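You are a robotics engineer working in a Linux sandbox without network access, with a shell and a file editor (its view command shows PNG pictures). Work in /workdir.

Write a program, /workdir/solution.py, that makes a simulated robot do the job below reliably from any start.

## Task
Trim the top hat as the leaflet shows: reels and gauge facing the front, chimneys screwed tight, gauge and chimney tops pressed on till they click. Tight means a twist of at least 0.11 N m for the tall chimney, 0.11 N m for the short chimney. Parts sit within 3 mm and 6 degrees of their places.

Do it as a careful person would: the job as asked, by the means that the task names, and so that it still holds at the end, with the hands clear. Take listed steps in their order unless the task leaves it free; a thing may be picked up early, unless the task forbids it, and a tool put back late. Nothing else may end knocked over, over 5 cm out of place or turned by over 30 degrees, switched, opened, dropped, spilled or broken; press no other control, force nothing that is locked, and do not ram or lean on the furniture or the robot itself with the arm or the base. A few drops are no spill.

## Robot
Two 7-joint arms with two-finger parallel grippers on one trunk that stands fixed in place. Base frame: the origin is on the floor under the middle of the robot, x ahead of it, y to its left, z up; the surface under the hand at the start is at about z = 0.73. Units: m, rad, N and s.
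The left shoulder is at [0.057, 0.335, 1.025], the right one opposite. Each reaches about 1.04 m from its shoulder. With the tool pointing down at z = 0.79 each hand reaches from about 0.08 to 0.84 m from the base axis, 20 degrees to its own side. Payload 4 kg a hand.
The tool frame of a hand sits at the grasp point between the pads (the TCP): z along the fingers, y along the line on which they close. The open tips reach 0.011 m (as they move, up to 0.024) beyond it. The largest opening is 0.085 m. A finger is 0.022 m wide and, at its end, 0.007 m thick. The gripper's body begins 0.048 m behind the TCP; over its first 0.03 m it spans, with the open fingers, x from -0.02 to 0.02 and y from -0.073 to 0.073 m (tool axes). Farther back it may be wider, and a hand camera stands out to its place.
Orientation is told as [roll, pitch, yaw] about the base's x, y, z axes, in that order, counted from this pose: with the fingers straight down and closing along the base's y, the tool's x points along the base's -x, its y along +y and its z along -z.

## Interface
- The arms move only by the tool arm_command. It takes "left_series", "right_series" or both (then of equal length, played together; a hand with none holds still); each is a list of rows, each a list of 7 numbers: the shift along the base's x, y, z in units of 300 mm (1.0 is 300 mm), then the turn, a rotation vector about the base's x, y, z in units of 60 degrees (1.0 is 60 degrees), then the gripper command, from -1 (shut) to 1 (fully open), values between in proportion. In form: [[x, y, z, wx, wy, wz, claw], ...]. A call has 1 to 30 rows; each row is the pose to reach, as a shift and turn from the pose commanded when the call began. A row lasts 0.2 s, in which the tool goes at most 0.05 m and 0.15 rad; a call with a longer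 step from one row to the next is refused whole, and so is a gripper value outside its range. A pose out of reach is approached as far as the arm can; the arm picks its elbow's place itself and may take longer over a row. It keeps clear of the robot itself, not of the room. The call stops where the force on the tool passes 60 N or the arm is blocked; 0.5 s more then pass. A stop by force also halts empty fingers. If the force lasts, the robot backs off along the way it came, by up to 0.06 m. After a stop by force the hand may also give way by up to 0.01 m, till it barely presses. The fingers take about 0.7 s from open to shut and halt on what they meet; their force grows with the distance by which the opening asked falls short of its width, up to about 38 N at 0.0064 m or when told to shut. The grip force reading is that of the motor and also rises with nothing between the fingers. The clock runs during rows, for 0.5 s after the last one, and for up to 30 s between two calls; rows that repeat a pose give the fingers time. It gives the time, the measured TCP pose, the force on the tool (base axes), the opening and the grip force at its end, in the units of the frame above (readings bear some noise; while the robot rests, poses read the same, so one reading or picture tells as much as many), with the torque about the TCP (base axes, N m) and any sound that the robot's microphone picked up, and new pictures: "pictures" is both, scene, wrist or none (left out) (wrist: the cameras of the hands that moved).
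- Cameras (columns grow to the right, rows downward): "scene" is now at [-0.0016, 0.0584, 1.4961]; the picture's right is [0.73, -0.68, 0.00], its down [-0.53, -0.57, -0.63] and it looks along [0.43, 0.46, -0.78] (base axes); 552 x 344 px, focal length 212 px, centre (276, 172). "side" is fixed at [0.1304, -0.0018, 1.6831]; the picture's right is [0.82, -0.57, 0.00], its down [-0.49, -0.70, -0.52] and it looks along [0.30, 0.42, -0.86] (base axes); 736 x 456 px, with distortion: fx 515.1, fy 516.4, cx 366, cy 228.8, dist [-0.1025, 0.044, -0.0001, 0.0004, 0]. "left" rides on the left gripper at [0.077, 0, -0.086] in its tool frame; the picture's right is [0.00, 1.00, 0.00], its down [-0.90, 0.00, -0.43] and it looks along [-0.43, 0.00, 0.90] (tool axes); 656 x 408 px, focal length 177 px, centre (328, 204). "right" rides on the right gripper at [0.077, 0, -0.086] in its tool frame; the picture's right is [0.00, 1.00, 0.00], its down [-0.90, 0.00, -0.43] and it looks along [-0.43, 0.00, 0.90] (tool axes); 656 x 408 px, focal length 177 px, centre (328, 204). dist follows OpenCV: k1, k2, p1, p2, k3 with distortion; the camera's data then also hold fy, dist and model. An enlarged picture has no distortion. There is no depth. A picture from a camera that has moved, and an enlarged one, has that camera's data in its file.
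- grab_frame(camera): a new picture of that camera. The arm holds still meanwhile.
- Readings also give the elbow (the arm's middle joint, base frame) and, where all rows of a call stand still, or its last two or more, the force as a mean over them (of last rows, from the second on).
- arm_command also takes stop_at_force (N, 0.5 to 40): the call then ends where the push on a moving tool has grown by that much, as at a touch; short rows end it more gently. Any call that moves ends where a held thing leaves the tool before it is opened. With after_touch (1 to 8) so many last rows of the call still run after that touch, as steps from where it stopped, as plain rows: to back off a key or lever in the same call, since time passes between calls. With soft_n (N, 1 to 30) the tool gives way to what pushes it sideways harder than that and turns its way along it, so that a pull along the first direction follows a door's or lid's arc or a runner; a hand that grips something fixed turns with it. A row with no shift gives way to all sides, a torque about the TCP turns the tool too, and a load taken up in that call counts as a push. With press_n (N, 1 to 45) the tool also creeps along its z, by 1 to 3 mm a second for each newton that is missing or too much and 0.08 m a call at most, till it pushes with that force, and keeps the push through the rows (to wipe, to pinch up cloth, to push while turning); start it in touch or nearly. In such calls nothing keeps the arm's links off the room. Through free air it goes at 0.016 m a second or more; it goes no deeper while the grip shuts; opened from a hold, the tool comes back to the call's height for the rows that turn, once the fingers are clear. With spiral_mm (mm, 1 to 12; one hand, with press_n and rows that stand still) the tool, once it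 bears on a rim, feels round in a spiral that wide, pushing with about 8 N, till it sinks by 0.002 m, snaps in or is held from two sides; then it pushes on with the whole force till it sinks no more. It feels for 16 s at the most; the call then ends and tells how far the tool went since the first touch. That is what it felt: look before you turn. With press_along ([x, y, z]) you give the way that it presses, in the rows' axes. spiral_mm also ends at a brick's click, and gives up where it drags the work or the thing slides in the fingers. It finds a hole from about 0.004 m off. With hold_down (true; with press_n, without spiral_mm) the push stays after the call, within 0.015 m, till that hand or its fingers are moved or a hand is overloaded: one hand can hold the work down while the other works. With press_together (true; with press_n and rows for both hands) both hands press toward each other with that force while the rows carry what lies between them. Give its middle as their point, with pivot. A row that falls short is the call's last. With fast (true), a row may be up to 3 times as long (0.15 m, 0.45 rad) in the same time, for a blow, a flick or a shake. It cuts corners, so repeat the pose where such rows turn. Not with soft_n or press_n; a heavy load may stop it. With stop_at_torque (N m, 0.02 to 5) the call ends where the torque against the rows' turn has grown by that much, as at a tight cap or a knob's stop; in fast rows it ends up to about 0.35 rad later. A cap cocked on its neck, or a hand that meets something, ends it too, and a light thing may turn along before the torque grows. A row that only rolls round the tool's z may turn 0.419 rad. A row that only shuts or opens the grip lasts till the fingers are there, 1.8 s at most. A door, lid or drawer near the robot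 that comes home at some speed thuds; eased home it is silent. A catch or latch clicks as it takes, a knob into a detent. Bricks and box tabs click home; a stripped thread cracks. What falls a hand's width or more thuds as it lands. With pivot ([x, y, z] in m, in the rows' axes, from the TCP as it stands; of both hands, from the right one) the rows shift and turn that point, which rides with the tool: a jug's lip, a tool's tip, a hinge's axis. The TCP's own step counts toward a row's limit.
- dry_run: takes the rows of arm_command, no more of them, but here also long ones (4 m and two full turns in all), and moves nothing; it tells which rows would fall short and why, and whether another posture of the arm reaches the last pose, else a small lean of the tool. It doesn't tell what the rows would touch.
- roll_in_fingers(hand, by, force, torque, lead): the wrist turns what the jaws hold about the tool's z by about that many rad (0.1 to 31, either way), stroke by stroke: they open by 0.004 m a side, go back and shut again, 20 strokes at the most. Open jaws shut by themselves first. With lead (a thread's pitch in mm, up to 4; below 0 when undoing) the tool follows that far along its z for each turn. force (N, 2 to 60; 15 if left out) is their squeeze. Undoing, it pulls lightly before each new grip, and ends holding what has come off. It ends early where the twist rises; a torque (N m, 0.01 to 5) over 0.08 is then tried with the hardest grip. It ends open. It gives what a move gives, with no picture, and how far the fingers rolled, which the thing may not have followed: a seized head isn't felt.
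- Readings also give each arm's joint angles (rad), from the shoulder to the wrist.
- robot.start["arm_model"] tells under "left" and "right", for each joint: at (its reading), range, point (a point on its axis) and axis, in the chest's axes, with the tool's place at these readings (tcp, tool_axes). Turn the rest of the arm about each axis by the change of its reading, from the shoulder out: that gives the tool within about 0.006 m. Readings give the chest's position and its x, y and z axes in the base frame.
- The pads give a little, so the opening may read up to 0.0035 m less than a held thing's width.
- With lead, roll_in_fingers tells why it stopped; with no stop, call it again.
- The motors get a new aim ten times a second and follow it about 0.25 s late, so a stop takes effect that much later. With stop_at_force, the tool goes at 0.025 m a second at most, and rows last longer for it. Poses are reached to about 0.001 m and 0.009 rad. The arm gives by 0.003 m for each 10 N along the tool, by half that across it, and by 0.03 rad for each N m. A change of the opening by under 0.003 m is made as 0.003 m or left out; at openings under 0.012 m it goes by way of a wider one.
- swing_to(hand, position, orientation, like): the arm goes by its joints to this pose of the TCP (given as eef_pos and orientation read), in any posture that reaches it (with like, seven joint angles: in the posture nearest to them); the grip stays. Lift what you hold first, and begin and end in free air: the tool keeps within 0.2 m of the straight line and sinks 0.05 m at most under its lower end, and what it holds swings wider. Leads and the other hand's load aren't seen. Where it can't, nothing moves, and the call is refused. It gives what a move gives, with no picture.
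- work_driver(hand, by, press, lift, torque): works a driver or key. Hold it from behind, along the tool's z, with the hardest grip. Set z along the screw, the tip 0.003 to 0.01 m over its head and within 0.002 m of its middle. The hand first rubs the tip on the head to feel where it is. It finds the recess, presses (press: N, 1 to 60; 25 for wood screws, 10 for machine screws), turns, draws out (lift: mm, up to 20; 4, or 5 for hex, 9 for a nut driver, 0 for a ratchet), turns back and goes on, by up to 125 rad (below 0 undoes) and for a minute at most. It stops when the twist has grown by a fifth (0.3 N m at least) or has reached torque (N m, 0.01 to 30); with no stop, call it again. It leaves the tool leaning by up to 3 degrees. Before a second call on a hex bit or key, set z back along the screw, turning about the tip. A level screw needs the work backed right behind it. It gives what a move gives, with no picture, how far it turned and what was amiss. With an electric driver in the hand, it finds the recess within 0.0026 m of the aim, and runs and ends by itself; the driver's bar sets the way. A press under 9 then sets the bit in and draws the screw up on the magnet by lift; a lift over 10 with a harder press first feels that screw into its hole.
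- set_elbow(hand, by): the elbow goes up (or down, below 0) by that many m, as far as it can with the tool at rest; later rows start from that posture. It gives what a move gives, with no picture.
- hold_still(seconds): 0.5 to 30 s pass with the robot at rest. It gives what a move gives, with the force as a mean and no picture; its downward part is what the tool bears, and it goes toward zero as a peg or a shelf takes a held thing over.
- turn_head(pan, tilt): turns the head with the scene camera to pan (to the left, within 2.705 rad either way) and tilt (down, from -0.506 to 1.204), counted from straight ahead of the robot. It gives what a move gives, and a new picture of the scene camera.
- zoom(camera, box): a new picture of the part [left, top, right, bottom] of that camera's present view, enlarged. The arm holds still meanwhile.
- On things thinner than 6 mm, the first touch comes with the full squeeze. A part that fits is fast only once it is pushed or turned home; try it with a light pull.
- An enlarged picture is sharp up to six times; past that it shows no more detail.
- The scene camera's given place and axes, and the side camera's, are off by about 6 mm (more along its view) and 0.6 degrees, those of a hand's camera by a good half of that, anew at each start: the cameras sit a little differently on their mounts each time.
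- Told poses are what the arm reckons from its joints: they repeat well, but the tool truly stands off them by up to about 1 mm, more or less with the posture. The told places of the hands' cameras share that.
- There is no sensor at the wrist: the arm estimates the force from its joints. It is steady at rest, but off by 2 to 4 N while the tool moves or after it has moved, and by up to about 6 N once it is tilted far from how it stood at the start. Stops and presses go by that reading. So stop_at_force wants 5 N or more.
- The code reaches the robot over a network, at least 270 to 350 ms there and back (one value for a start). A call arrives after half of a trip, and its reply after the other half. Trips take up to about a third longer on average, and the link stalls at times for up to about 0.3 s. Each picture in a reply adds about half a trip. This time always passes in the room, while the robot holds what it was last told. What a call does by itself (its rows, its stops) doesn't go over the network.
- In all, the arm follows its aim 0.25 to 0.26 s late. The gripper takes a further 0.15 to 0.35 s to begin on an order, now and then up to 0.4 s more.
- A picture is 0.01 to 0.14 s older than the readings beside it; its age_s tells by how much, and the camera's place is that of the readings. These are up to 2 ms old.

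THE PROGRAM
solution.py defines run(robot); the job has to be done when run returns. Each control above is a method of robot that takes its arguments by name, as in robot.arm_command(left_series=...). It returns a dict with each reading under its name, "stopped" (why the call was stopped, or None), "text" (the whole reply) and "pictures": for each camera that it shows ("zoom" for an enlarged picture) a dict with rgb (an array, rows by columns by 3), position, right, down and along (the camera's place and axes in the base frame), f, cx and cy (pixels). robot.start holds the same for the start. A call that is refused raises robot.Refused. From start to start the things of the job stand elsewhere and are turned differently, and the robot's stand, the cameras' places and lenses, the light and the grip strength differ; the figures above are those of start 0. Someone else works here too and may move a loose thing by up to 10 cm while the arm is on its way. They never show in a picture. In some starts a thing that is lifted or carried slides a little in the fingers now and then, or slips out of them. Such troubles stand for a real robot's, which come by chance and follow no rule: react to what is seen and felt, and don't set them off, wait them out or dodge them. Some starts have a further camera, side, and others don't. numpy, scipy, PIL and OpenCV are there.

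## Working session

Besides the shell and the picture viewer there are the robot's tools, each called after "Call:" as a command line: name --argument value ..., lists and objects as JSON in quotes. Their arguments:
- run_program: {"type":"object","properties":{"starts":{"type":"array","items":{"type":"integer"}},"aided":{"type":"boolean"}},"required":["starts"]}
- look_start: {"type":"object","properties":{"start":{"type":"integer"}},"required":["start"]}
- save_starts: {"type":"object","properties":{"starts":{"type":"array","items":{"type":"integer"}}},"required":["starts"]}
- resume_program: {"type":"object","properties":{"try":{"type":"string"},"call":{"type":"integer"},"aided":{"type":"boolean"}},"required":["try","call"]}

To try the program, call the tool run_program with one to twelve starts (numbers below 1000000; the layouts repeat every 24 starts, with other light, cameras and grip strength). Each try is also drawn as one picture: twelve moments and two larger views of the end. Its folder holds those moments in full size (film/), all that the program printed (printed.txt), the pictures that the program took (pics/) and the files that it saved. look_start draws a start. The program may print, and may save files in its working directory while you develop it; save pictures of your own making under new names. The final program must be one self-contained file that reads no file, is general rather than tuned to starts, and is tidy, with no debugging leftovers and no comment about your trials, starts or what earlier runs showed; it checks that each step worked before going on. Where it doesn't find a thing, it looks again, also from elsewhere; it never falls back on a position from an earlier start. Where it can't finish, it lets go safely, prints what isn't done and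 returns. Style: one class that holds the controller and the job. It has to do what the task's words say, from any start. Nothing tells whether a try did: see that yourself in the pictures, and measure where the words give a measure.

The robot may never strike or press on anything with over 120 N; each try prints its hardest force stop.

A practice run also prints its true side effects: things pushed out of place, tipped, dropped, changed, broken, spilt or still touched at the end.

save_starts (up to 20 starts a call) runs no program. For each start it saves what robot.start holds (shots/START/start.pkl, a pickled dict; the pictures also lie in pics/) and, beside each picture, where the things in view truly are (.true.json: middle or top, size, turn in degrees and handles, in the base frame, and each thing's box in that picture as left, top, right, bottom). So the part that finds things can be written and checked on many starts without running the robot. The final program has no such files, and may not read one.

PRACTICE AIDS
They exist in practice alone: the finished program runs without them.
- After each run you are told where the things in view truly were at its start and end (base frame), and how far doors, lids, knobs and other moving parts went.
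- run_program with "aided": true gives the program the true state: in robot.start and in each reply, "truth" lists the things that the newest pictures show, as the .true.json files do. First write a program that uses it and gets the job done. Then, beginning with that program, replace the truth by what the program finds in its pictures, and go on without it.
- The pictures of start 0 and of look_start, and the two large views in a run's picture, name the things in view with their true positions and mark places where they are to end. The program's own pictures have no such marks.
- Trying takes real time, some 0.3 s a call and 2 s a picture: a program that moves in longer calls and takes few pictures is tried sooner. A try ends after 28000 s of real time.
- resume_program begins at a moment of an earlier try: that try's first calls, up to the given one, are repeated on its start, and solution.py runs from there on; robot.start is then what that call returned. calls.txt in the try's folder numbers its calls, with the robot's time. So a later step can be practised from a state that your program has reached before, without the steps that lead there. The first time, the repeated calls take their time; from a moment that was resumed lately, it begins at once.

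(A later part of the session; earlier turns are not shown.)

```bash
cd /workdir; cat src/s6*.py
```

```text
# ---------------------------------------------------------------- finding things, and ways to move them

# Rounds of looking: places of the camera, and the spots it takes pictures of (mm on the board).
SURVEY = [([(170, -150), (420, -30), (300, 230)], [(130, -110), (370, -110), (190, 90), (400, 90), (290, 250)]),
          ([(-200, -120), (-300, 70)], [(-320, 0)])]
# Patches of the table that are searched one by one for what is still missing then.
PATCHES = [(290, -150), (60, -160), (310, 240), (420, 0), (230, 30), (-160, -150), (-380, -120), (-320, 200),
           (520, -130), (520, 200), (0, 60), (330, 420), (-520, 60), (-330, 400)]
TABLE_TOP = box((-590, 590), (-215, 450), (-100, 100))
HEADROOM = box((-2000, 2000), (-2000, 2000), (0, 865))
HUES = {"red reel": 2, "yellow reel": 48, "green reel": 115, "blue reel": 224, "purple reel": 297}
LYING_FLAT = np.array([4 * MM, 4 * MM, 0.2 * MM, 0.1 * DEG, 0.1 * DEG, 3 * DEG])
LYING_ANYHOW = np.array([4 * MM, 4 * MM, 1.5 * MM, 4 * DEG, 4 * DEG, 4 * DEG])
SEATED = np.array([1.5 * MM, 1.5 * MM, 0.5 * MM, 1.5 * DEG, 1.5 * DEG, 3 * DEG])


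def likely_hats(views):
    """The poses at which wide pictures show the outline of a hat best."""
    solids = [rod(140, 0, 5, "felt", rims="top"), HAT.solids[1]]
    offsets, found = grid(0.05, 0.008), []
    for x, y in itertools.product(np.arange(0.25, 1.1, 0.1), np.arange(-0.8, 0.9, 0.1)):
        pose = flat_pose(x, y, BOARD_TOP)
        scores = search(views, solids, [pose], offsets, 0.008)[0]
        found.append((scores.max(), shift(offsets[scores.argmax()]) @ pose))
    poses = []
    for score, pose in sorted(found, key=lambda pair: -pair[0]):
        if score > 0.18 and all(np.linalg.norm(pose[:3, 3] - other[:3, 3]) > 0.08 for other in poses):
            poses.append(pose)
    return poses[:2]


def band_sightings(views, spots, screens):
    """Where the band may lie near the spots: (share of edges that fit, shape, pose, False)."""
    offsets, found = grid(0.04, 0.004), []
    for tile in np.concatenate([spot + grid(0.16, 0.08) for spot in spots]):
        scores = search(views, BAND.solids[:1], [shift(tile)], offsets, 0.004, screens)[0]
        found.append((scores.max(), shift(tile + offsets[scores.argmax()])))
    score, pose = max(found, key=lambda pair: pair[0])
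    if score < 0.15:
        return []
    pose, _ = fit_pose(views, BAND.solids[:1], pose, LYING_FLAT, screens)
    poses = [pose @ at(0, 0, 0, yaw) for yaw in np.arange(0, 360, 1.5)]
    scores = search(views, BAND.solids[1:], poses, grid(2 * MM, 2 * MM), 2 * MM, placed(BAND.solids[:1], pose))
    pose, share = fit_pose(views, BAND.solids, poses[scores.max(1).argmax()], LYING_FLAT, screens)
    return [(share, BAND, levelled(pose, BOARD_TOP), False)]


def peaks(points, scores, least, most):
    """The points with the highest scores, 2 cm apart at least."""
    spots, scores = [], scores.copy()
    while len(spots) < most and scores.max() > least:
        spots.append(points[scores.argmax()])
        scores[np.linalg.norm(points - spots[-1], axis=1) < 0.02] = -np.inf
    return spots


def busy_spots(views, points, known, most):
    """The points over which the pictures show edges that run every way and belong to nothing known."""
    total, count = np.zeros((2, len(points)))
    over = points + 0.014 * Z
    for view in views:
        shown = in_sight(view, over, known)
        if not shown.any():
            continue
        middle = np.median(over[shown], 0)
        view = reduced(view, middle, MM)
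        grain, scale = view.grain.copy(), view.f / np.linalg.norm(middle - view.camera[:3, 3])
        pixels = project(view, edges(known, view.camera[:3, 3], 2 * MM)[0])
        for pixel in pixels[inside(view, pixels, 0)]:
            cv2.circle(grain, np.int32(pixel + 0.5).tolist(), 3, (0, 0), -1)
        grain *= np.linalg.norm(grain, axis=2, keepdims=True)
        busy = (cv2.GaussianBlur(np.linalg.norm(grain, axis=2), (0, 0), 8 * MM * scale)
                - np.linalg.norm(cv2.GaussianBlur(grain, (0, 0), 8 * MM * scale), axis=2))
        total += shown * np.sqrt(np.maximum(sample(busy, project(view, over)[:, None])[:, 0, 0], 0))
        count += shown
    return peaks(points, total / (count + 0.3), 0.12, most)


def gleam(view, points):
    """By how much a picture is whiter at the points than anywhere on a ring of a ball's size round them."""
    white = cv2.GaussianBlur(np.log(view.rgb.min(2) + np.float32(30)), (0, 0), 2)
    ring = circle(12 * MM, 0, 6 * MM)[0] @ view.camera[:3, :3].T
    values = sample(white, project(view, points[:, None] + np.vstack([np.zeros(3), ring])))[..., 0]
    return values[:, 0] - values[:, 1:].max(1)


def gleaming_spots(views, points, known, most):
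    over = points + 0.023 * Z
    scores = [np.clip(gleam(view, over), 0, 0.2) * in_sight(view, over, known, -2 * MM) for view in views]
    return peaks(points, np.sum(scores, 0), 0.05, most)


def tint(views, points, screens, normals=None, palest=256):
    """The median chroma at points of a surface, as a complex number whose angle is the hue; 0 if unseen."""
    colours = []
    for view in views:
        shown = in_sight(view, points, screens, -1.5 * MM)
        if normals is not None:
            shown &= np.sum(unit(view.camera[:3, 3] - points) * normals, 1) > 0.25
        pixels = sample(view.rgb, project(view, points)[:, None])[shown, 0]
        colours += list(pixels[pixels.min(1) < palest])
    if len(colours) < 5:
        return 0j
    chroma = np.log(np.array(colours) + 10.0) @ np.exp(2j * np.pi / 3 * np.arange(3))
    return complex(np.median(chroma.real), np.median(chroma.imag))


def reel_name(views, pose, screens):
    """The name of the reel at a pose, after the colour of its thread; None if that isn't to be seen."""
    points = np.concatenate([circle(13 * MM, z * MM, 3 * MM)[0] for z in (10, 14, 18, 22)])
    chroma = tint(views, apply(pose, points), screens + placed(REEL.solids[::2], pose),
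                  unit(points * (1, 1, 0)) @ pose[:3, :3].T)
    if abs(chroma) > 0.2:
        return min(HUES, key=lambda name: abs(wrap(np.angle(chroma) - HUES[name] * DEG)))


def face_forward(views, pose, screens):
    """The gauge's pose, turned about if that puts its pale face, not its brass back, where the model has it."""
    disc = apply(DIAL, circle(9 * MM, 7 * MM, 2 * MM)[0])
    poses = [pose, pose @ at(0, 0, 0, 180)]
    return min(poses, key=lambda side: abs(tint(views, apply(side, disc), screens, -side[:3, 1])) or 0.55)


def evidence(views, kind, pose, share, screens):
    """How sure it is that a part is there, by the share of its edges that fit and by its looks.

    The ball mirrors what is round it, so its outline is faint; its white highlight gives it away.
    """
    if kind is not BALL and kind is not CONE:
        return share
    core = apply(pose, kind.mark + 0.6 * (kind.points - kind.mark))
    chroma = tint(views, core, screens, palest=170)
    if kind is CONE:
        return share * (abs(chroma) > 0.25 and 33 * DEG < np.angle(chroma) < 70 * DEG)
    gleams = [gleam(view, core).max() for view in views if in_sight(view, core, screens).mean() > 0.7]
    return (share + 0.25) * (bool(gleams) and np.median(gleams) > 0.04 and abs(chroma) < 0.45)


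def views_of(views, point):
    """From each place of the camera the picture that shows a point best."""
    views = [view for view in views if inside(view, project(view, point), 25)]
    views = sorted(views, key=lambda view: -np.max(abs(project(view, point) / view.size - 0.5)))
    return list({view.camera[:3, 3].round(2).tobytes(): view for view in views}.values())


def part_sightings(views, kinds, spot, lying, screens):
    """The best fits of the kinds at a spot: (evidence, shape, pose, whether in a holder)."""
    screens = [solid for solid in screens if np.linalg.norm(solid.middle - spot) < solid.size + 0.15]
    views = [view for view in views_of(views, spot + 0.014 * Z) if in_sight(view, spot[None] + 0.014 * Z, screens)[0]]
    offsets, found = grid(0.022 if lying else 0.016, 0.002), []
    for kind in kinds if views else ():
        ways = [(rest, kind.solids) for rest in kind.rests if (tilt(rest) > DEG) == lying]
        if kind.holder and not lying:
            ways = [(np.eye(4), kind.holder.solids + kind.solids)]
        for rest, solids in ways:
            count = 1 if kind.fold > 2 and not lying else 48 if kind is PLATE else 24
            poses = [shift(spot) @ at(0, 0, 0, 360 * k / count) @ rest for k in range(count)]
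            scores = search(views, solids, poses, offsets, 0.002, screens)
            scores[:, np.linalg.norm(offsets, axis=1) > 0.01] *= kind is not BALL
            which, where = np.unravel_index(scores.argmax(), scores.shape)
            found.append((scores.max(), kind, solids, shift(offsets[where]) @ poses[which]))
    sightings = []
    for score, kind, solids, pose in sorted(found, key=lambda entry: -entry[0])[:3]:
        if score > 0.15 or kind is BALL:
            spread = LYING_ANYHOW * (1, 1, 2, 1, 1, 1.5) if lying or kind is PLATE else LYING_FLAT * (1, 1, 1, 1, 1, 3)
            pose, share = fit_pose(views, solids, pose, spread, screens)
            pose = face_forward(views, pose, screens) if kind is GAUGE else pose
            shown = max(in_sight(view, apply(pose, kind.points), screens).mean() for view in views)
            share = evidence(views, kind, pose, share, screens) * min(2 * shown, 1)
            share -= 0.1 * (len(views) < 2) + 0.08 * (lying and kind is BALL)
            sightings.append((share, kind, pose, solids is not kind.solids))
    return sightings


def best_first(sightings):
    return sorted(sightings, key=lambda sighting: -sighting[0])


def first_clear(options, slack_of):
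    """The first option with slack to spare, or else the one that lacks least; and its slack."""
    best = (None, -np.inf)
    for option in options:
        best = max(best, (option, slack_of(option)), key=lambda pair: pair[1])
        if best[1] >= 0:
            break
    return best


def cheapest_chain(cost, penalty=5.0, most=3):
    """The cheapest moves (from, to, hold) from node 0 to node 1, given each hold's cost at each node."""
    to_go = np.where(np.arange(len(cost)) == 1, 0.0, np.inf)
    levels = []
    for _ in range(most if len(cost) > 2 else 1):
        arrive = cost + to_go[:, None]
        ends, leave = arrive.argmin(0), cost + arrive.min(0)
        holds, to_go = leave.argmin(1), leave.min(1) + penalty
        levels.append((ends, holds, to_go[0]))
        to_go[:2] = np.inf
    count = int(np.argmin([level[2] for level in levels]))
    if np.isinf(levels[count][2]):
        return []
    chain, node = [], 0
    for ends, holds, _ in levels[count::-1]:
        chain.append((node, ends[holds[node]], holds[node]))
        node = chain[-1][1]
    return chain
```

```bash
cd /workdir; sed -n 1,480p src/s7_job.py
```

```text
# ---------------------------------------------------------------- the controller and the job

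GAP = 5 * MM
PITCH, THREAD, TWIST, NIP = 1.25 * MM, 3.85 * MM, 0.15, 30 * DEG
FEELING = [np.zeros(3)] * 2 + [1.6 * MM * polar(1, angle)[:3, 0] for angle in (0, 180, 60, 240, 120, 300)]
ASIDE = [np.zeros(3)] + [polar(radius, angle)[:3, 3] for radius in (25, 50, 80) for angle in range(0, 360, 45)]
DOUBTFUL, SEEN, LIKELY, SURE = 0.33, 0.36, 0.47, 0.57


class Trouble(Exception):
    """A step didn't work out."""


class Impasse(Trouble):
    """A step didn't work out, and trying it again won't help."""


class HatTrimmer:
    def __init__(self, robot):
        self.robot, self.reply = robot, robot.start
        self.lens = {hand: robot.start["pictures"][hand] for hand in SHOULDERS}
        self.mount = {hand: inverse(self.tool(hand)) @ camera_pose(self.lens[hand]) for hand in SHOULDERS}
        self.opening = {hand: self.width(hand) for hand in SHOULDERS}
        self.things, self.on_hat, self.done, self.calibrated, self.balked = {}, ["hat"], [], [], []
        self.hand, self.held, self.last_seen, self.home = None, None, {}, None
        self.tight, self.mistakes, self.examined, self.snapped = [], [], [], False

    # ------------------------------------------------------------ moving

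    def call(self, name, **arguments):
        try:
            reply = getattr(self.robot, name)(**arguments)
        except self.robot.Refused as refusal:
            raise Trouble(f"the robot refused {name}: {refusal}") from None
        if "left_eef_pos" in reply:
            self.reply = reply
        self.snapped |= any(word in str(reply.get("heard")) for word in ("snap", "click"))
        return reply

    def tool(self, hand=None):
        hand = hand or self.hand
        pose = shift(self.reply[hand + "_eef_pos"])
        pose[:3, :3] = Rotation.from_euler("xyz", self.reply[hand + "_orientation"]).as_matrix()
        return pose @ FINGERS_DOWN

    def width(self, hand=None):
        return self.reply[(hand or self.hand) + "_gripper_width"]

    def spin(self):
        joint = self.reply[self.hand + "_joint angles"][6] * SIDES[self.hand]
        return joint + wrap(arm_state(self.hand, self.tool())[2] - joint)

    def swivel(self):
        """How far the elbow is swung outward from its highest place."""
        _, middle, up, aside = elbow_circle(self.hand, self.tool())
        elbow = self.reply[self.hand + "_elbow"] - SHOULDERS[self.hand] - middle
        return np.arctan2(elbow @ aside, elbow @ up)

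    def mind_elbow(self, roll=0.0):
        """Keeps the elbow swung out, which keeps the wrist bent; rolling the hand will drag it along."""
        drift, swivel = 0.25 * roll * SIDES[self.hand], self.swivel()
        up = elbow_circle(self.hand, self.tool())[2]
        if swivel > 0 and up[2] > 0.1 and not 18 * DEG < swivel + drift < 85 * DEG:
            wanted = np.clip(SWIVEL - 0.6 * drift, 20 * DEG, 85 * DEG)
            self.call("set_elbow", hand=self.hand, by=round(up[2] * (np.cos(wanted) - np.cos(swivel)), 4))

    def play(self, poses, **options):
        """Runs the tool through poses 0.2 s apart; tells whether it got to the last one."""
        claw = float(np.clip(self.opening[self.hand] / 0.0425 - 1, -1, 1))
        for first in range(0, len(poses), 30):
            steps = [difference(self.tool(), pose) for pose in poses[first:first + 30]]
            rows = [[*(move / 0.3), *(spin / 60 / DEG), claw] for move, spin in steps]
            reply = self.call("arm_command", **{self.hand + "_series": np.round(rows, 6).tolist()}, **options)
            if self.held and self.width() < max(self.held.width - 6 * MM, 0.3 * self.held.width):
                self.lose_hold()
            if reply["stopped"] or "out of reach" in reply["text"]:
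                return False
        return True

    def move(self, goal, speed=0.15, **options):
        return self.play(paced([self.tool(), goal], speed, 0.6), **options)

    def grip(self, opening):
        self.opening[self.hand] = opening
        self.play([self.tool()])
        return self.width()

    def lose_hold(self):
        name, self.held = self.held.name, None
        self.forget(name, self.tool()[:3, 3])
        raise Trouble(f"the {name} slipped out of the fingers")

    def body(self):
        """Points on the hand and on what it holds, in the tool's frame."""
        if self.held:
            load = apply(self.held.pose, self.things[self.held.name].shape.points)
            return np.concatenate([hand_points(round(self.held.width / MM), 8 * MM), load])
        return hand_points(round(max(self.opening[self.hand], self.width()) / MM), 8 * MM)

    def slack(self, path, points, solids):
        """By how much a path keeps the room it should; it may be tighter near its ends."""
        ends = [clearance(apply(pose, points), solids) for pose in (path[0], path[-1])]
        along = np.cumsum([0] + [np.linalg.norm(a[:3, 3] - b[:3, 3]) for a, b in zip(path, path[1:])])
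        wanted = np.minimum(*(end - 0.3 * abs(end) + 0.08 * way for end, way in zip(ends, (along, along[-1] - along))))
        return min(clearance(apply(pose, points), solids, 0.012) - min(want, 0.012) for pose, want in zip(path, wanted))

    def climb(self, pose, level, shifts, points, solids):
        """The pose lifted to a level, and drawn aside by one of the shifts if there is something over it."""
        if level <= pose[2, 3]:
            return pose
        tops = [within_reach(self.hand, shift(way + (level - pose[2, 3]) * Z) @ pose) for way in shifts]
        if len(tops) == 1:
            return tops[0]
        return first_clear(tops, lambda top: min(self.slack(line(pose, top), points, solids),
                                                 clearance(apply(top, points), solids) - 0.012))[0]

    def travel(self, goal, *barriers):
        """Goes to a pose by the lowest path that is clear of everything known."""
        start, points, solids = self.tool(), self.body(), [*self.solids(self.held and self.held.name), *barriers]
        lowest = BOARD_TOP + 0.05 + max(pose[2, 3] - apply(pose, points)[:, 2].min() for pose in (start, goal))
        lowest *= np.linalg.norm((goal - start)[:2, 3]) > 0.06
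        levels = [lowest, *max(start[2, 3], goal[2, 3], lowest) + np.array([0, 20, 45, 75, 110, 150, 200, 260]) * MM]

        def paths():
            for shifts, level in itertools.product((ASIDE[:1], ASIDE), levels):
                a, b = (self.climb(pose, level, shifts, points, solids) for pose in (start, goal))
                yield line(start, a)[:-1] + arc(self.hand, a, b, self.spin()) + line(b, goal)[1:]

        path, slack = first_clear(paths(), lambda path: self.slack(path, points, solids))
        if slack < -8 * MM:
            raise Trouble("no clear way for the hand")
        self.mind_elbow(arm_state(self.hand, goal)[2] - self.spin())
        arrived = self.play(paced(path, 0.13 if self.held else 0.2, 0.66))
        self.mind_elbow()
        if not arrived and not (self.near(goal, 0.04, 0.5) and self.move(goal)):
            self.balked.append(goal)
            raise Trouble("the arm didn't get to its goal")

    def near(self, pose, length, angle):
        move, spin = difference(self.tool(), pose)
        return np.linalg.norm(move) < length and np.linalg.norm(spin) < angle

    def well_posed(self):
        return self.swivel() > 10 * DEG and self.reply[self.hand + "_joint angles"][1] > 0.1

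    def park(self):
        """Takes the hand aside, in the posture from which all of the table is in reach."""
        spot = shift(SHOULDERS[self.hand] * (1, 1.5, 1) + (0.25, 0, 0.08)) @ FINGERS_DOWN
        pose = with_spin(self.hand, spot, np.clip(self.spin(), -1.5, 1.5))
        if not self.near(pose, 0.02, 0.2) and (self.well_posed() or self.tool()[2, 3] < 1.0):
            self.travel(pose)
        if not self.well_posed():
            angles = Rotation.from_matrix((with_spin(self.hand, spot, 0.0) @ FINGERS_DOWN)[:3, :3]).as_euler("xyz")
            self.call("swing_to", hand=self.hand, position=spot[:3, 3].tolist(), orientation=angles.tolist(), like=PARKED)

    def use(self, hand):
        """Makes a hand the working one, with the other out of its way."""
        if hand != self.hand:
            self.hand = next(other for other in SHOULDERS if other != hand)
            self.park()
            self.hand = hand
        if not self.well_posed():
            self.park()

    # ------------------------------------------------------------ what is where

    def note(self, name, kind, pose, entry=0.0):
        self.things[name] = Record(shape=kind, pose=pose, entry=entry)

    def forget(self, name, point):
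        del self.things[name]
        self.last_seen[name] = point

    def solids(self, *without):
        if "board" not in self.things:
            return [box((-2000, 2000), (-2000, 2000), (0, 1000))]
        return [solid for name, thing in self.things.items() if name not in without
                for solid in placed(thing.shape.solids, thing.pose)]

    def mates(self, name):
        """The things that stay with a thing: the rest of the hat, or the holder in which it stands."""
        thing = self.things[name]
        if name in self.on_hat:
            return [other for other in self.on_hat if other != name]
        return [other for other, stand in self.things.items()
                if stand.shape is thing.shape.holder and np.linalg.norm((stand.pose - thing.pose)[:3, 3]) < 4 * MM]

    def update(self, name, pose):
        """Takes a new pose for a thing and its mates."""
        step = pose @ inverse(self.things[name].pose)
        for other in [name, *self.mates(name)]:
            self.things[other].pose = step @ self.things[other].pose

    def where(self, place):
        return self.things[place.carrier].pose @ place.pose

    def nearest_hand(self, point):
        return min(self.calibrated or SHOULDERS,
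                   key=lambda hand: np.linalg.norm(SHOULDERS[hand] - point) - 0.12 * (hand == self.hand))

    # ------------------------------------------------------------ looking

    def picture(self, points, margin):
        """An enlarged picture by the working hand's camera that takes in the points."""
        lens, mount = self.lens[self.hand], self.mount[self.hand]
        q = apply(inverse(self.tool() @ mount), np.reshape(points, (-1, 3)))
        depth = np.maximum(q[:, 2:], 0.05)
        size = np.array(lens["rgb"].shape[1::-1])
        low, high = (np.clip((lens["cx"], lens["cy"]) + lens["f"] * (q[:, :2] + side * margin) / depth, 0, size)
                     for side in (-1, 1))
        low, high = low.min(0), high.max(0)
        half = size / 2 * np.clip(np.max((high - low) / size), 0.22, 0.9)
        middle = np.clip((low + high) / 2, half, size - half)
        reply = self.call("zoom", camera=self.hand, box=np.round([*(middle - half), *(middle + half)], 1).tolist())
        screens = placed(hand_solids(round(self.width() / MM)), self.tool())
        return make_view(reply["pictures"]["zoom"], self.tool() @ mount, screens)

    def view_from(self, eye, spots, radius=0.05):
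        """Brings the camera as near to `eye` as the arm allows, with the spots and what is round them in view."""
        poses, points, solids = ATTITUDES.copy(), self.body(), [*self.solids(), HEADROOM]
        marks = np.concatenate([spot + grid(radius, radius) for spot in np.reshape(spots, (-1, 3))])
        for _ in range(14):
            poses[:, :3, 3] = eye - poses[:, :3, :3] @ CAMERA[:3, 3]
            rays = unit(marks - eye) @ (poses @ CAMERA)[:, :3, :3]
            across, down = (np.arctan2(rays[..., k], rays[..., 2]) / DEG for k in (0, 1))
            outside = np.maximum(np.maximum(abs(across) - 50, abs(down + 17) - 25), 0)
            cost = (strain(self.hand, poses) + np.minimum(outside, 20).mean(1) / 2
                    + 0.3 * abs(arm_state(self.hand, poses)[2] - self.spin()))
            for k in np.argsort(cost)[:12]:
                if cost[k] < 7 and clearance(apply(poses[k], points), solids, 0.03) >= 0.025:
                    return self.travel(poses[k].copy(), HEADROOM)
            level = (eye - SHOULDERS[self.hand]) * (1, 1, 0)
            eye = eye + unit(level) * np.clip(0.45 - np.linalg.norm(level), -0.03, 0.03) + 0.01 * Z
        raise Trouble("no place to look from")

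    def find_hat(self):
        """Picks out likely hats in wide pictures and lets a hand's camera confirm one."""
        pictures = list(self.robot.start["pictures"].items())
        pictures = [picture for name, picture in pictures if name != "side"]
        for pan in (None, 0.0, 0.7, -0.7):
            if pan is not None:
                pictures = list(self.call("turn_head", pan=pan, tilt=0.9)["pictures"].values())
            for pose in likely_hats([make_view(picture, camera_pose(picture)) for picture in pictures]):
                top = apply(pose, 0.09 * Z)
                self.use(self.nearest_hand(top))
                self.view_from(top + 0.12 * toward_arm(self.hand, top) + 0.3 * Z, top, 0.13)
                views = [self.picture(top, 0.13)]
                pose, _ = track(views, HAT.solids[:3], [pose], 0.04, 3 * MM, LYING_FLAT)
                poses = [pose @ at(0, 0, 0, yaw) for yaw in range(0, 360, 3)]
                pose, studs = track(views, HAT.solids[3:], poses, 3 * MM, MM, LYING_FLAT)
                pose, share = fit_pose(views, HAT.solids, pose, LYING_FLAT)
                if min(share, studs) > SEEN:
                    self.note("hat", HAT, pose)
                    self.note("board", BOARD, pose)
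                    return
        raise Trouble("the hat is nowhere to be seen")

    def calibrate(self):
        """Finds how the hand's camera truly sits, from the crown seen with the wrist turned three ways."""
        hat, views, tools = self.things["hat"].pose, [], []
        top = apply(hat, 0.09 * Z)
        azimuth = np.arctan2(*toward_arm(self.hand, top)[1::-1])
        for spin in np.array([-2.0, 0.0, 2.0]) * (1 if self.spin() < 0 else -1):
            poses = [with_spin(self.hand, backed(shift(top) @ leaning(lean * DEG, azimuth, 0), 0.09), spin)
                     for lean in range(0, 50, 5)]
            poses = [pose for pose in poses if arm_state(self.hand, pose)[0] < 0.7
                     and clearance(apply(pose, self.body()), self.solids()) > 0.012]
            if poses:
                self.travel(poses[0])
                views.append(self.picture(top, 0.1))
                tools.append(self.tool())
        mount = self.mount[self.hand]
        step, share = fit_edges(views, HAT.solids, lambda x: (nudge(hat, x[:6]), [t @ nudge(mount, x[6:]) for t in tools]),
                                [*LYING_FLAT, *[4 * MM] * 3, *[0.5 * DEG] * 3], reaches=(20, 14, 9, 6, 4, 2.5, 1.5, 1.5))
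        if len(views) > 1 and share > SEEN:
            self.mount[self.hand] = nudge(mount, step[6:])
            self.update("hat", nudge(hat, step[:6]))
            self.calibrated.append(self.hand)

    def find_card(self):
        """Finds the leaflet, which stands behind the hat and in the arms' way."""
        hat = self.things["hat"].pose
        poses = [hat @ at(x, y, -9, yaw) for x in range(-200, 201, 100) for y in (200, 300) for yaw in range(-18, 19, 3)]
        for aside in (0, 0.15, -0.15):
            self.view_from(apply(hat, (aside, -0.1, 0.38)), apply(hat, (0, 0.2, 0.05)), 0.1)
            view = self.picture(apply(hat, (0, 0.25, 0.12)), 0.3)
            pose, share = track([view], CARD.solids[:1], poses, 0.055, 0.005, 2 * LYING_FLAT, self.solids("board"))
            if share > SEEN:
                return self.note("leaflet", CARD, pose)
        raise Trouble("the leaflet can't be made out")

    def look_over(self, spots, eyes, height, margin):
        """Pictures of spots on the table from over other spots."""
        views = []
        for eye in eyes:
            near = [spot for spot in spots if np.linalg.norm(spot - eye) < 0.34]
            with contextlib.suppress(Trouble):
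                self.use(self.nearest_hand(np.mean(spots, 0)))
                self.view_from(eye + height * Z, near, 0.6 * margin)
                views += [self.picture(spot + 0.015 * Z, margin) for spot in near]
        return views

    def beside(self, spot):
        """Two spots from over which the nearer arm gets differing views of a spot."""
        hand = self.nearest_hand(spot)
        return [spot + 0.11 * toward_arm(hand, spot, angle) for angle in (-1.2, 1.2)]

    def floor(self, points):
        """The height of what lies under the points."""
        floors = [("board", 0), ("hat", 0), ("hat", 2)] + [("plate", 0)] * ("plate" in self.on_hat)
        height = np.full(len(points), TABLE)
        for name, index in floors:
            solid, = placed(self.things[name].shape.solids[index:index + 1], self.things[name].pose)
            level = np.column_stack([points[:, :2], np.full(len(points), solid.middle[2])])
            height = np.where(distance(solid, level) < 0, solid.frame[2, 3] + solid.z[1], height)
        return height

    def is_free(self, kind, pose, standing):
        """Whether a part seen at that pose would be clear of all that is known, and not an old mistake."""
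        middle = apply(pose, kind.mark)
        others = self.solids(*(name for name in KIT if standing and KIT[name] is kind.holder))
        return (clearance(apply(pose, kind.points), others) > -4 * MM
                and clearance(middle[None], self.solids("board", "hat")) > 5 * MM
                and not any(kind is old and np.linalg.norm(middle - point) < 0.008 for old, point in self.mistakes))

    def missing(self, kind=None):
        return [name for name in KIT if name not in self.things and (kind is None or KIT[name] is kind)]

    def accept(self, views, sightings, least):
        """Adds missing things from the best of the sightings."""
        for share, kind, pose, standing in best_first(sightings):
            names = self.missing(kind)
            if share > least and names and self.is_free(kind, pose, standing):
                name = reel_name(views, pose, self.solids("board")) if kind is REEL else names[0]
                if name in names:
                    self.note(name, kind, pose, kind.holder.solids[0].z[1] if standing else 0.0)
                    if standing and clearance(pose[None, :3, 3], self.solids(name, "board")) > 8 * MM:
                        for holder in self.missing(kind.holder)[:1]:
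                            self.note(holder, kind.holder, pose)

    def identify(self, views, spots, radius, least):
        """Adds the missing things that the pictures show round the spots; returns the doubtful sightings."""
        if not views:
            return []
        if self.missing(BAND):
            self.accept(views, band_sightings(views, spots, self.solids("board")), LIKELY)
        points = np.unique(np.round(np.concatenate([spot + grid(radius, 0.004) for spot in spots]) / 0.004), axis=0) * 0.004
        points[:, 2] = self.floor(points)
        points = points[np.min([distance(solid, points + 0.012 * Z) for solid in self.solids("board")], 0) > 0.005]
        points = points[distance(TABLE_TOP, apply(inverse(self.things["board"].pose), points)) < 0]
        sightings = []
        for finder, most, ways in ((busy_spots, 24, [False]), (busy_spots, 12, [False]), (busy_spots, 10, [True]),
                                   (gleaming_spots, 4, [False, True])):
            for mark, lying in itertools.product(finder(views, points, self.solids("board"), most), ways):
                kinds = {id(KIT[name]): KIT[name] for name in self.missing()
                         if name != "band" and (name == "ball") == (finder is gleaming_spots)}
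                if kinds and clearance(mark[None] + 0.012 * Z, self.solids("board", "hat")) > 0.006:
                    found = [self.settle(*sighting) for sighting in
                             part_sightings(views, kinds.values(), mark, lying, self.solids("board"))]
                    self.accept(views, [sighting for sighting in found if len(sighting[1].grasps)], SURE)
                    sightings += found
        self.accept(views, sightings, least)
        return [sighting for sighting in best_first(sightings) if sighting[0] > DOUBTFUL]

    def settle(self, share, kind, pose, standing):
        """A sighting, with its pose set flat on what lies under it if it is nearly so."""
        flat = levelled(pose, self.floor(pose[None, :3, 3])[0])
        if tilt(pose) < 2.5 * DEG and abs(flat[2, 3] - pose[2, 3]) < 4 * MM:
            pose = flat
        return share, kind, pose, standing

    def look_into(self, doubts):
        """Takes a closer look where a part may have been seen; returns the sightings that are still in doubt."""
        left, limit = [], len(self.examined) + 5
        for _, kind, pose, standing in doubts:
            spot = apply(pose, kind.mark) * (1, 1, 0) + BOARD_TOP * Z
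            if (self.missing(kind) and self.is_free(kind, pose, standing) and len(self.examined) < limit
                    and all(np.linalg.norm(spot - other) > 0.03 for other in self.examined)):
                self.examined.append(spot)
                left += self.identify(self.look_over([spot], self.beside(spot), 0.24, 0.08), [spot], 0.04, LIKELY)
        return left

    def survey(self, names):
        """Looks for parts where they were last seen, then all over the table; doubtful sightings count last."""
        def on_board(marks):
            return apply(self.things["board"].pose, np.array([(x, y, 0) for x, y in marks]) * MM)

        lost = [self.last_seen[name] * (1, 1, 0) + BOARD_TOP * Z for name in names if name in self.last_seen]
        rounds = [([spot], [spot + polar(120, angle)[:3, 3] for angle in (60, 180, 300)]) for spot in lost]
        rounds += [(on_board(spots), on_board(eyes)) for eyes, spots in SURVEY]
        rounds += [([spot], self.beside(spot)) for spot in on_board(PATCHES)]
        doubts, self.examined = [], []
        for spots, eyes in rounds:
            views, known = self.look_over(spots, eyes, 0.3, 0.14), 0
            while known < len(self.things):
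                sightings, known = self.identify(views, spots, 0.15, SURE), len(self.things)
                doubts += self.look_into(sightings)
                if all(name in self.things for name in names):
                    return
        self.accept([], [sighting for sighting in doubts if len(sighting[1].grasps)], SEEN)

    def screens(self, *without):
        """All that can hide a thing from the camera, but for those named."""
        held = self.held
        load = placed(self.things[held.name].shape.solids, self.tool() @ held.pose) if held else []
        return self.solids("board", held and held.name, *without) + load

    def locate(self, name, view, radius=0.012, swing=5 * DEG, about=None):
        """Finds a thing and its mates anew near their known pose; tells whether they are there."""
        thing, mates, step = self.things[name], self.mates(name), max(1.5 * MM, radius / 25)
        kind, known, upright = thing.shape, thing.pose, tilt(thing.pose) < DEG
        solids = placed(self.solids(*(set(self.things) - set(mates))), inverse(known)) + kind.solids
        swing = 0.0 if upright and kind.fold > 2 and not mates else swing
        poses = turned(known, apply(known, kind.mark) if about is None else about, swing, solids, step)
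        spread, screens = LYING_FLAT if upright else LYING_ANYHOW, self.screens(name, *mates)
        fits = [fit_pose([view], solids, known, spread, screens),
                track([view], solids, poses, radius, step, spread, screens)]
        shares = [share if mates else max(share, evidence([view], kind, pose, share, screens)) for pose, share in fits]
        if max(shares) < SEEN:
            return False
        jump = min(np.linalg.norm((fits[1][0] - known)[:3, 3]), 0.025)
        pose = fits[int(shares[0] < SEEN or shares[1] > shares[0] + 0.03 + 4 * jump)][0]
        self.update(name, levelled(pose, known[2, 3]) if upright else pose)
        if mates:
            pose, share = fit_pose([view], kind.solids, thing.pose, LYING_FLAT / 6, self.screens(name), (2.5, 1.5, 1.5))
            if share > LIKELY:
                self.update(name, levelled(pose, known[2, 3]))
        return True

    def look_at(self, name, margin=0.02):
        thing = self.things[name]
        return self.picture(apply(thing.pose, thing.shape.points), margin)

    def look_in_hand(self):
        """Measures how the held part sits in the fingers at the first clear look; later, whether it has slid."""
        held, mount = self.held, self.mount[self.hand]
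        kind, pose, others = self.things[held.name].shape, self.tool() @ held.pose, self.solids(held.name, "board")
        if hidden(others, apply(pose, kind.points), (self.tool() @ mount)[:3, 3]).mean() > 0.3:
            return
        view = self.picture(apply(pose, kind.points), 0.012)
        if held.imprint:
            view.camera, view.screens = mount, hand_solids(round(self.width() / MM))
            held.pose = follow(view, kind, held.imprint, held.pose, 12 * MM * Z)
            return
        if kind.fold > 2:
            rolled, share = fit_pose([view], kind.solids, pose, LYING_FLAT / 3, others, REACHES[1:])
            if share > LIKELY:
                pose, held.pose = rolled, inverse(self.tool()) @ rolled
        held.imprint = imprint(view, kind, pose)

    # ------------------------------------------------------------ planning

    def ease(self, hand, kind, pose, entry):
        """What each grasp of a part at that pose costs the arm; infinite if it is out of reach."""
        tools = pose @ kind.grasps
        cost = strain(hand, tools) + kind.costs[:, None] + 0.4 * (hand != self.hand) + 4 * (hand not in self.calibrated)
        cost += 0.3 * (strain(hand, raised(tools, entry + 0.02)) + strain(hand, backed(tools, 0.06)))
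        cost[abs(tools[..., 2, 1]) > 0.3] = np.inf
        floor = apply(pose, kind.points)[:, 2].min()
        for width in np.unique(kind.widths):
            these = kind.widths == width
            lowest = np.min(tools[these][..., 2, :3] @ hand_corners(round((width + 2 * GAP) / MM)).T, -1)
            cost[these] += np.where(lowest + tools[these][..., 2, 3] > floor + 1.5 * MM, 0, np.inf)
        for failed in self.balked:
            alike = np.einsum("...ij,ij->...", tools[..., :3, :3], failed[:3, :3]) > 2.85
            cost[alike & (np.linalg.norm(tools[..., :3, 3] - failed[:3, 3], axis=-1) < 0.1)] += 6
        return cost

    def crowding(self, kind, pose, entry, tool, width, others):
        """What the lack of room costs a hand that comes to a part along its fingers and lifts it."""
        points = hand_points(round((width + 2 * GAP) / MM), 4 * MM)
        with_part = others + placed(kind.solids, pose)
        room = 7 * MM
        ways = [(backed(tool, length), with_part) for length in (0, 0.015, 0.035, 0.06)]
        for way, solids in ways + [(raised(tool, height), others) for height in np.arange(0.02, entry + 0.02, 0.02)]:
            room = clearance(apply(way, points), solids, room)
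            if room < 1.2 * MM:
                return np.inf
        blind = hidden(others, apply(pose, [kind.mark]), (backed(tool, 0.04) @ CAMERA)[:3, 3])[0] and kind is not BAND
        return (max(4.5 * MM - room, 0) / (2.5 * MM)) ** 2 + 1.0 * blind
```

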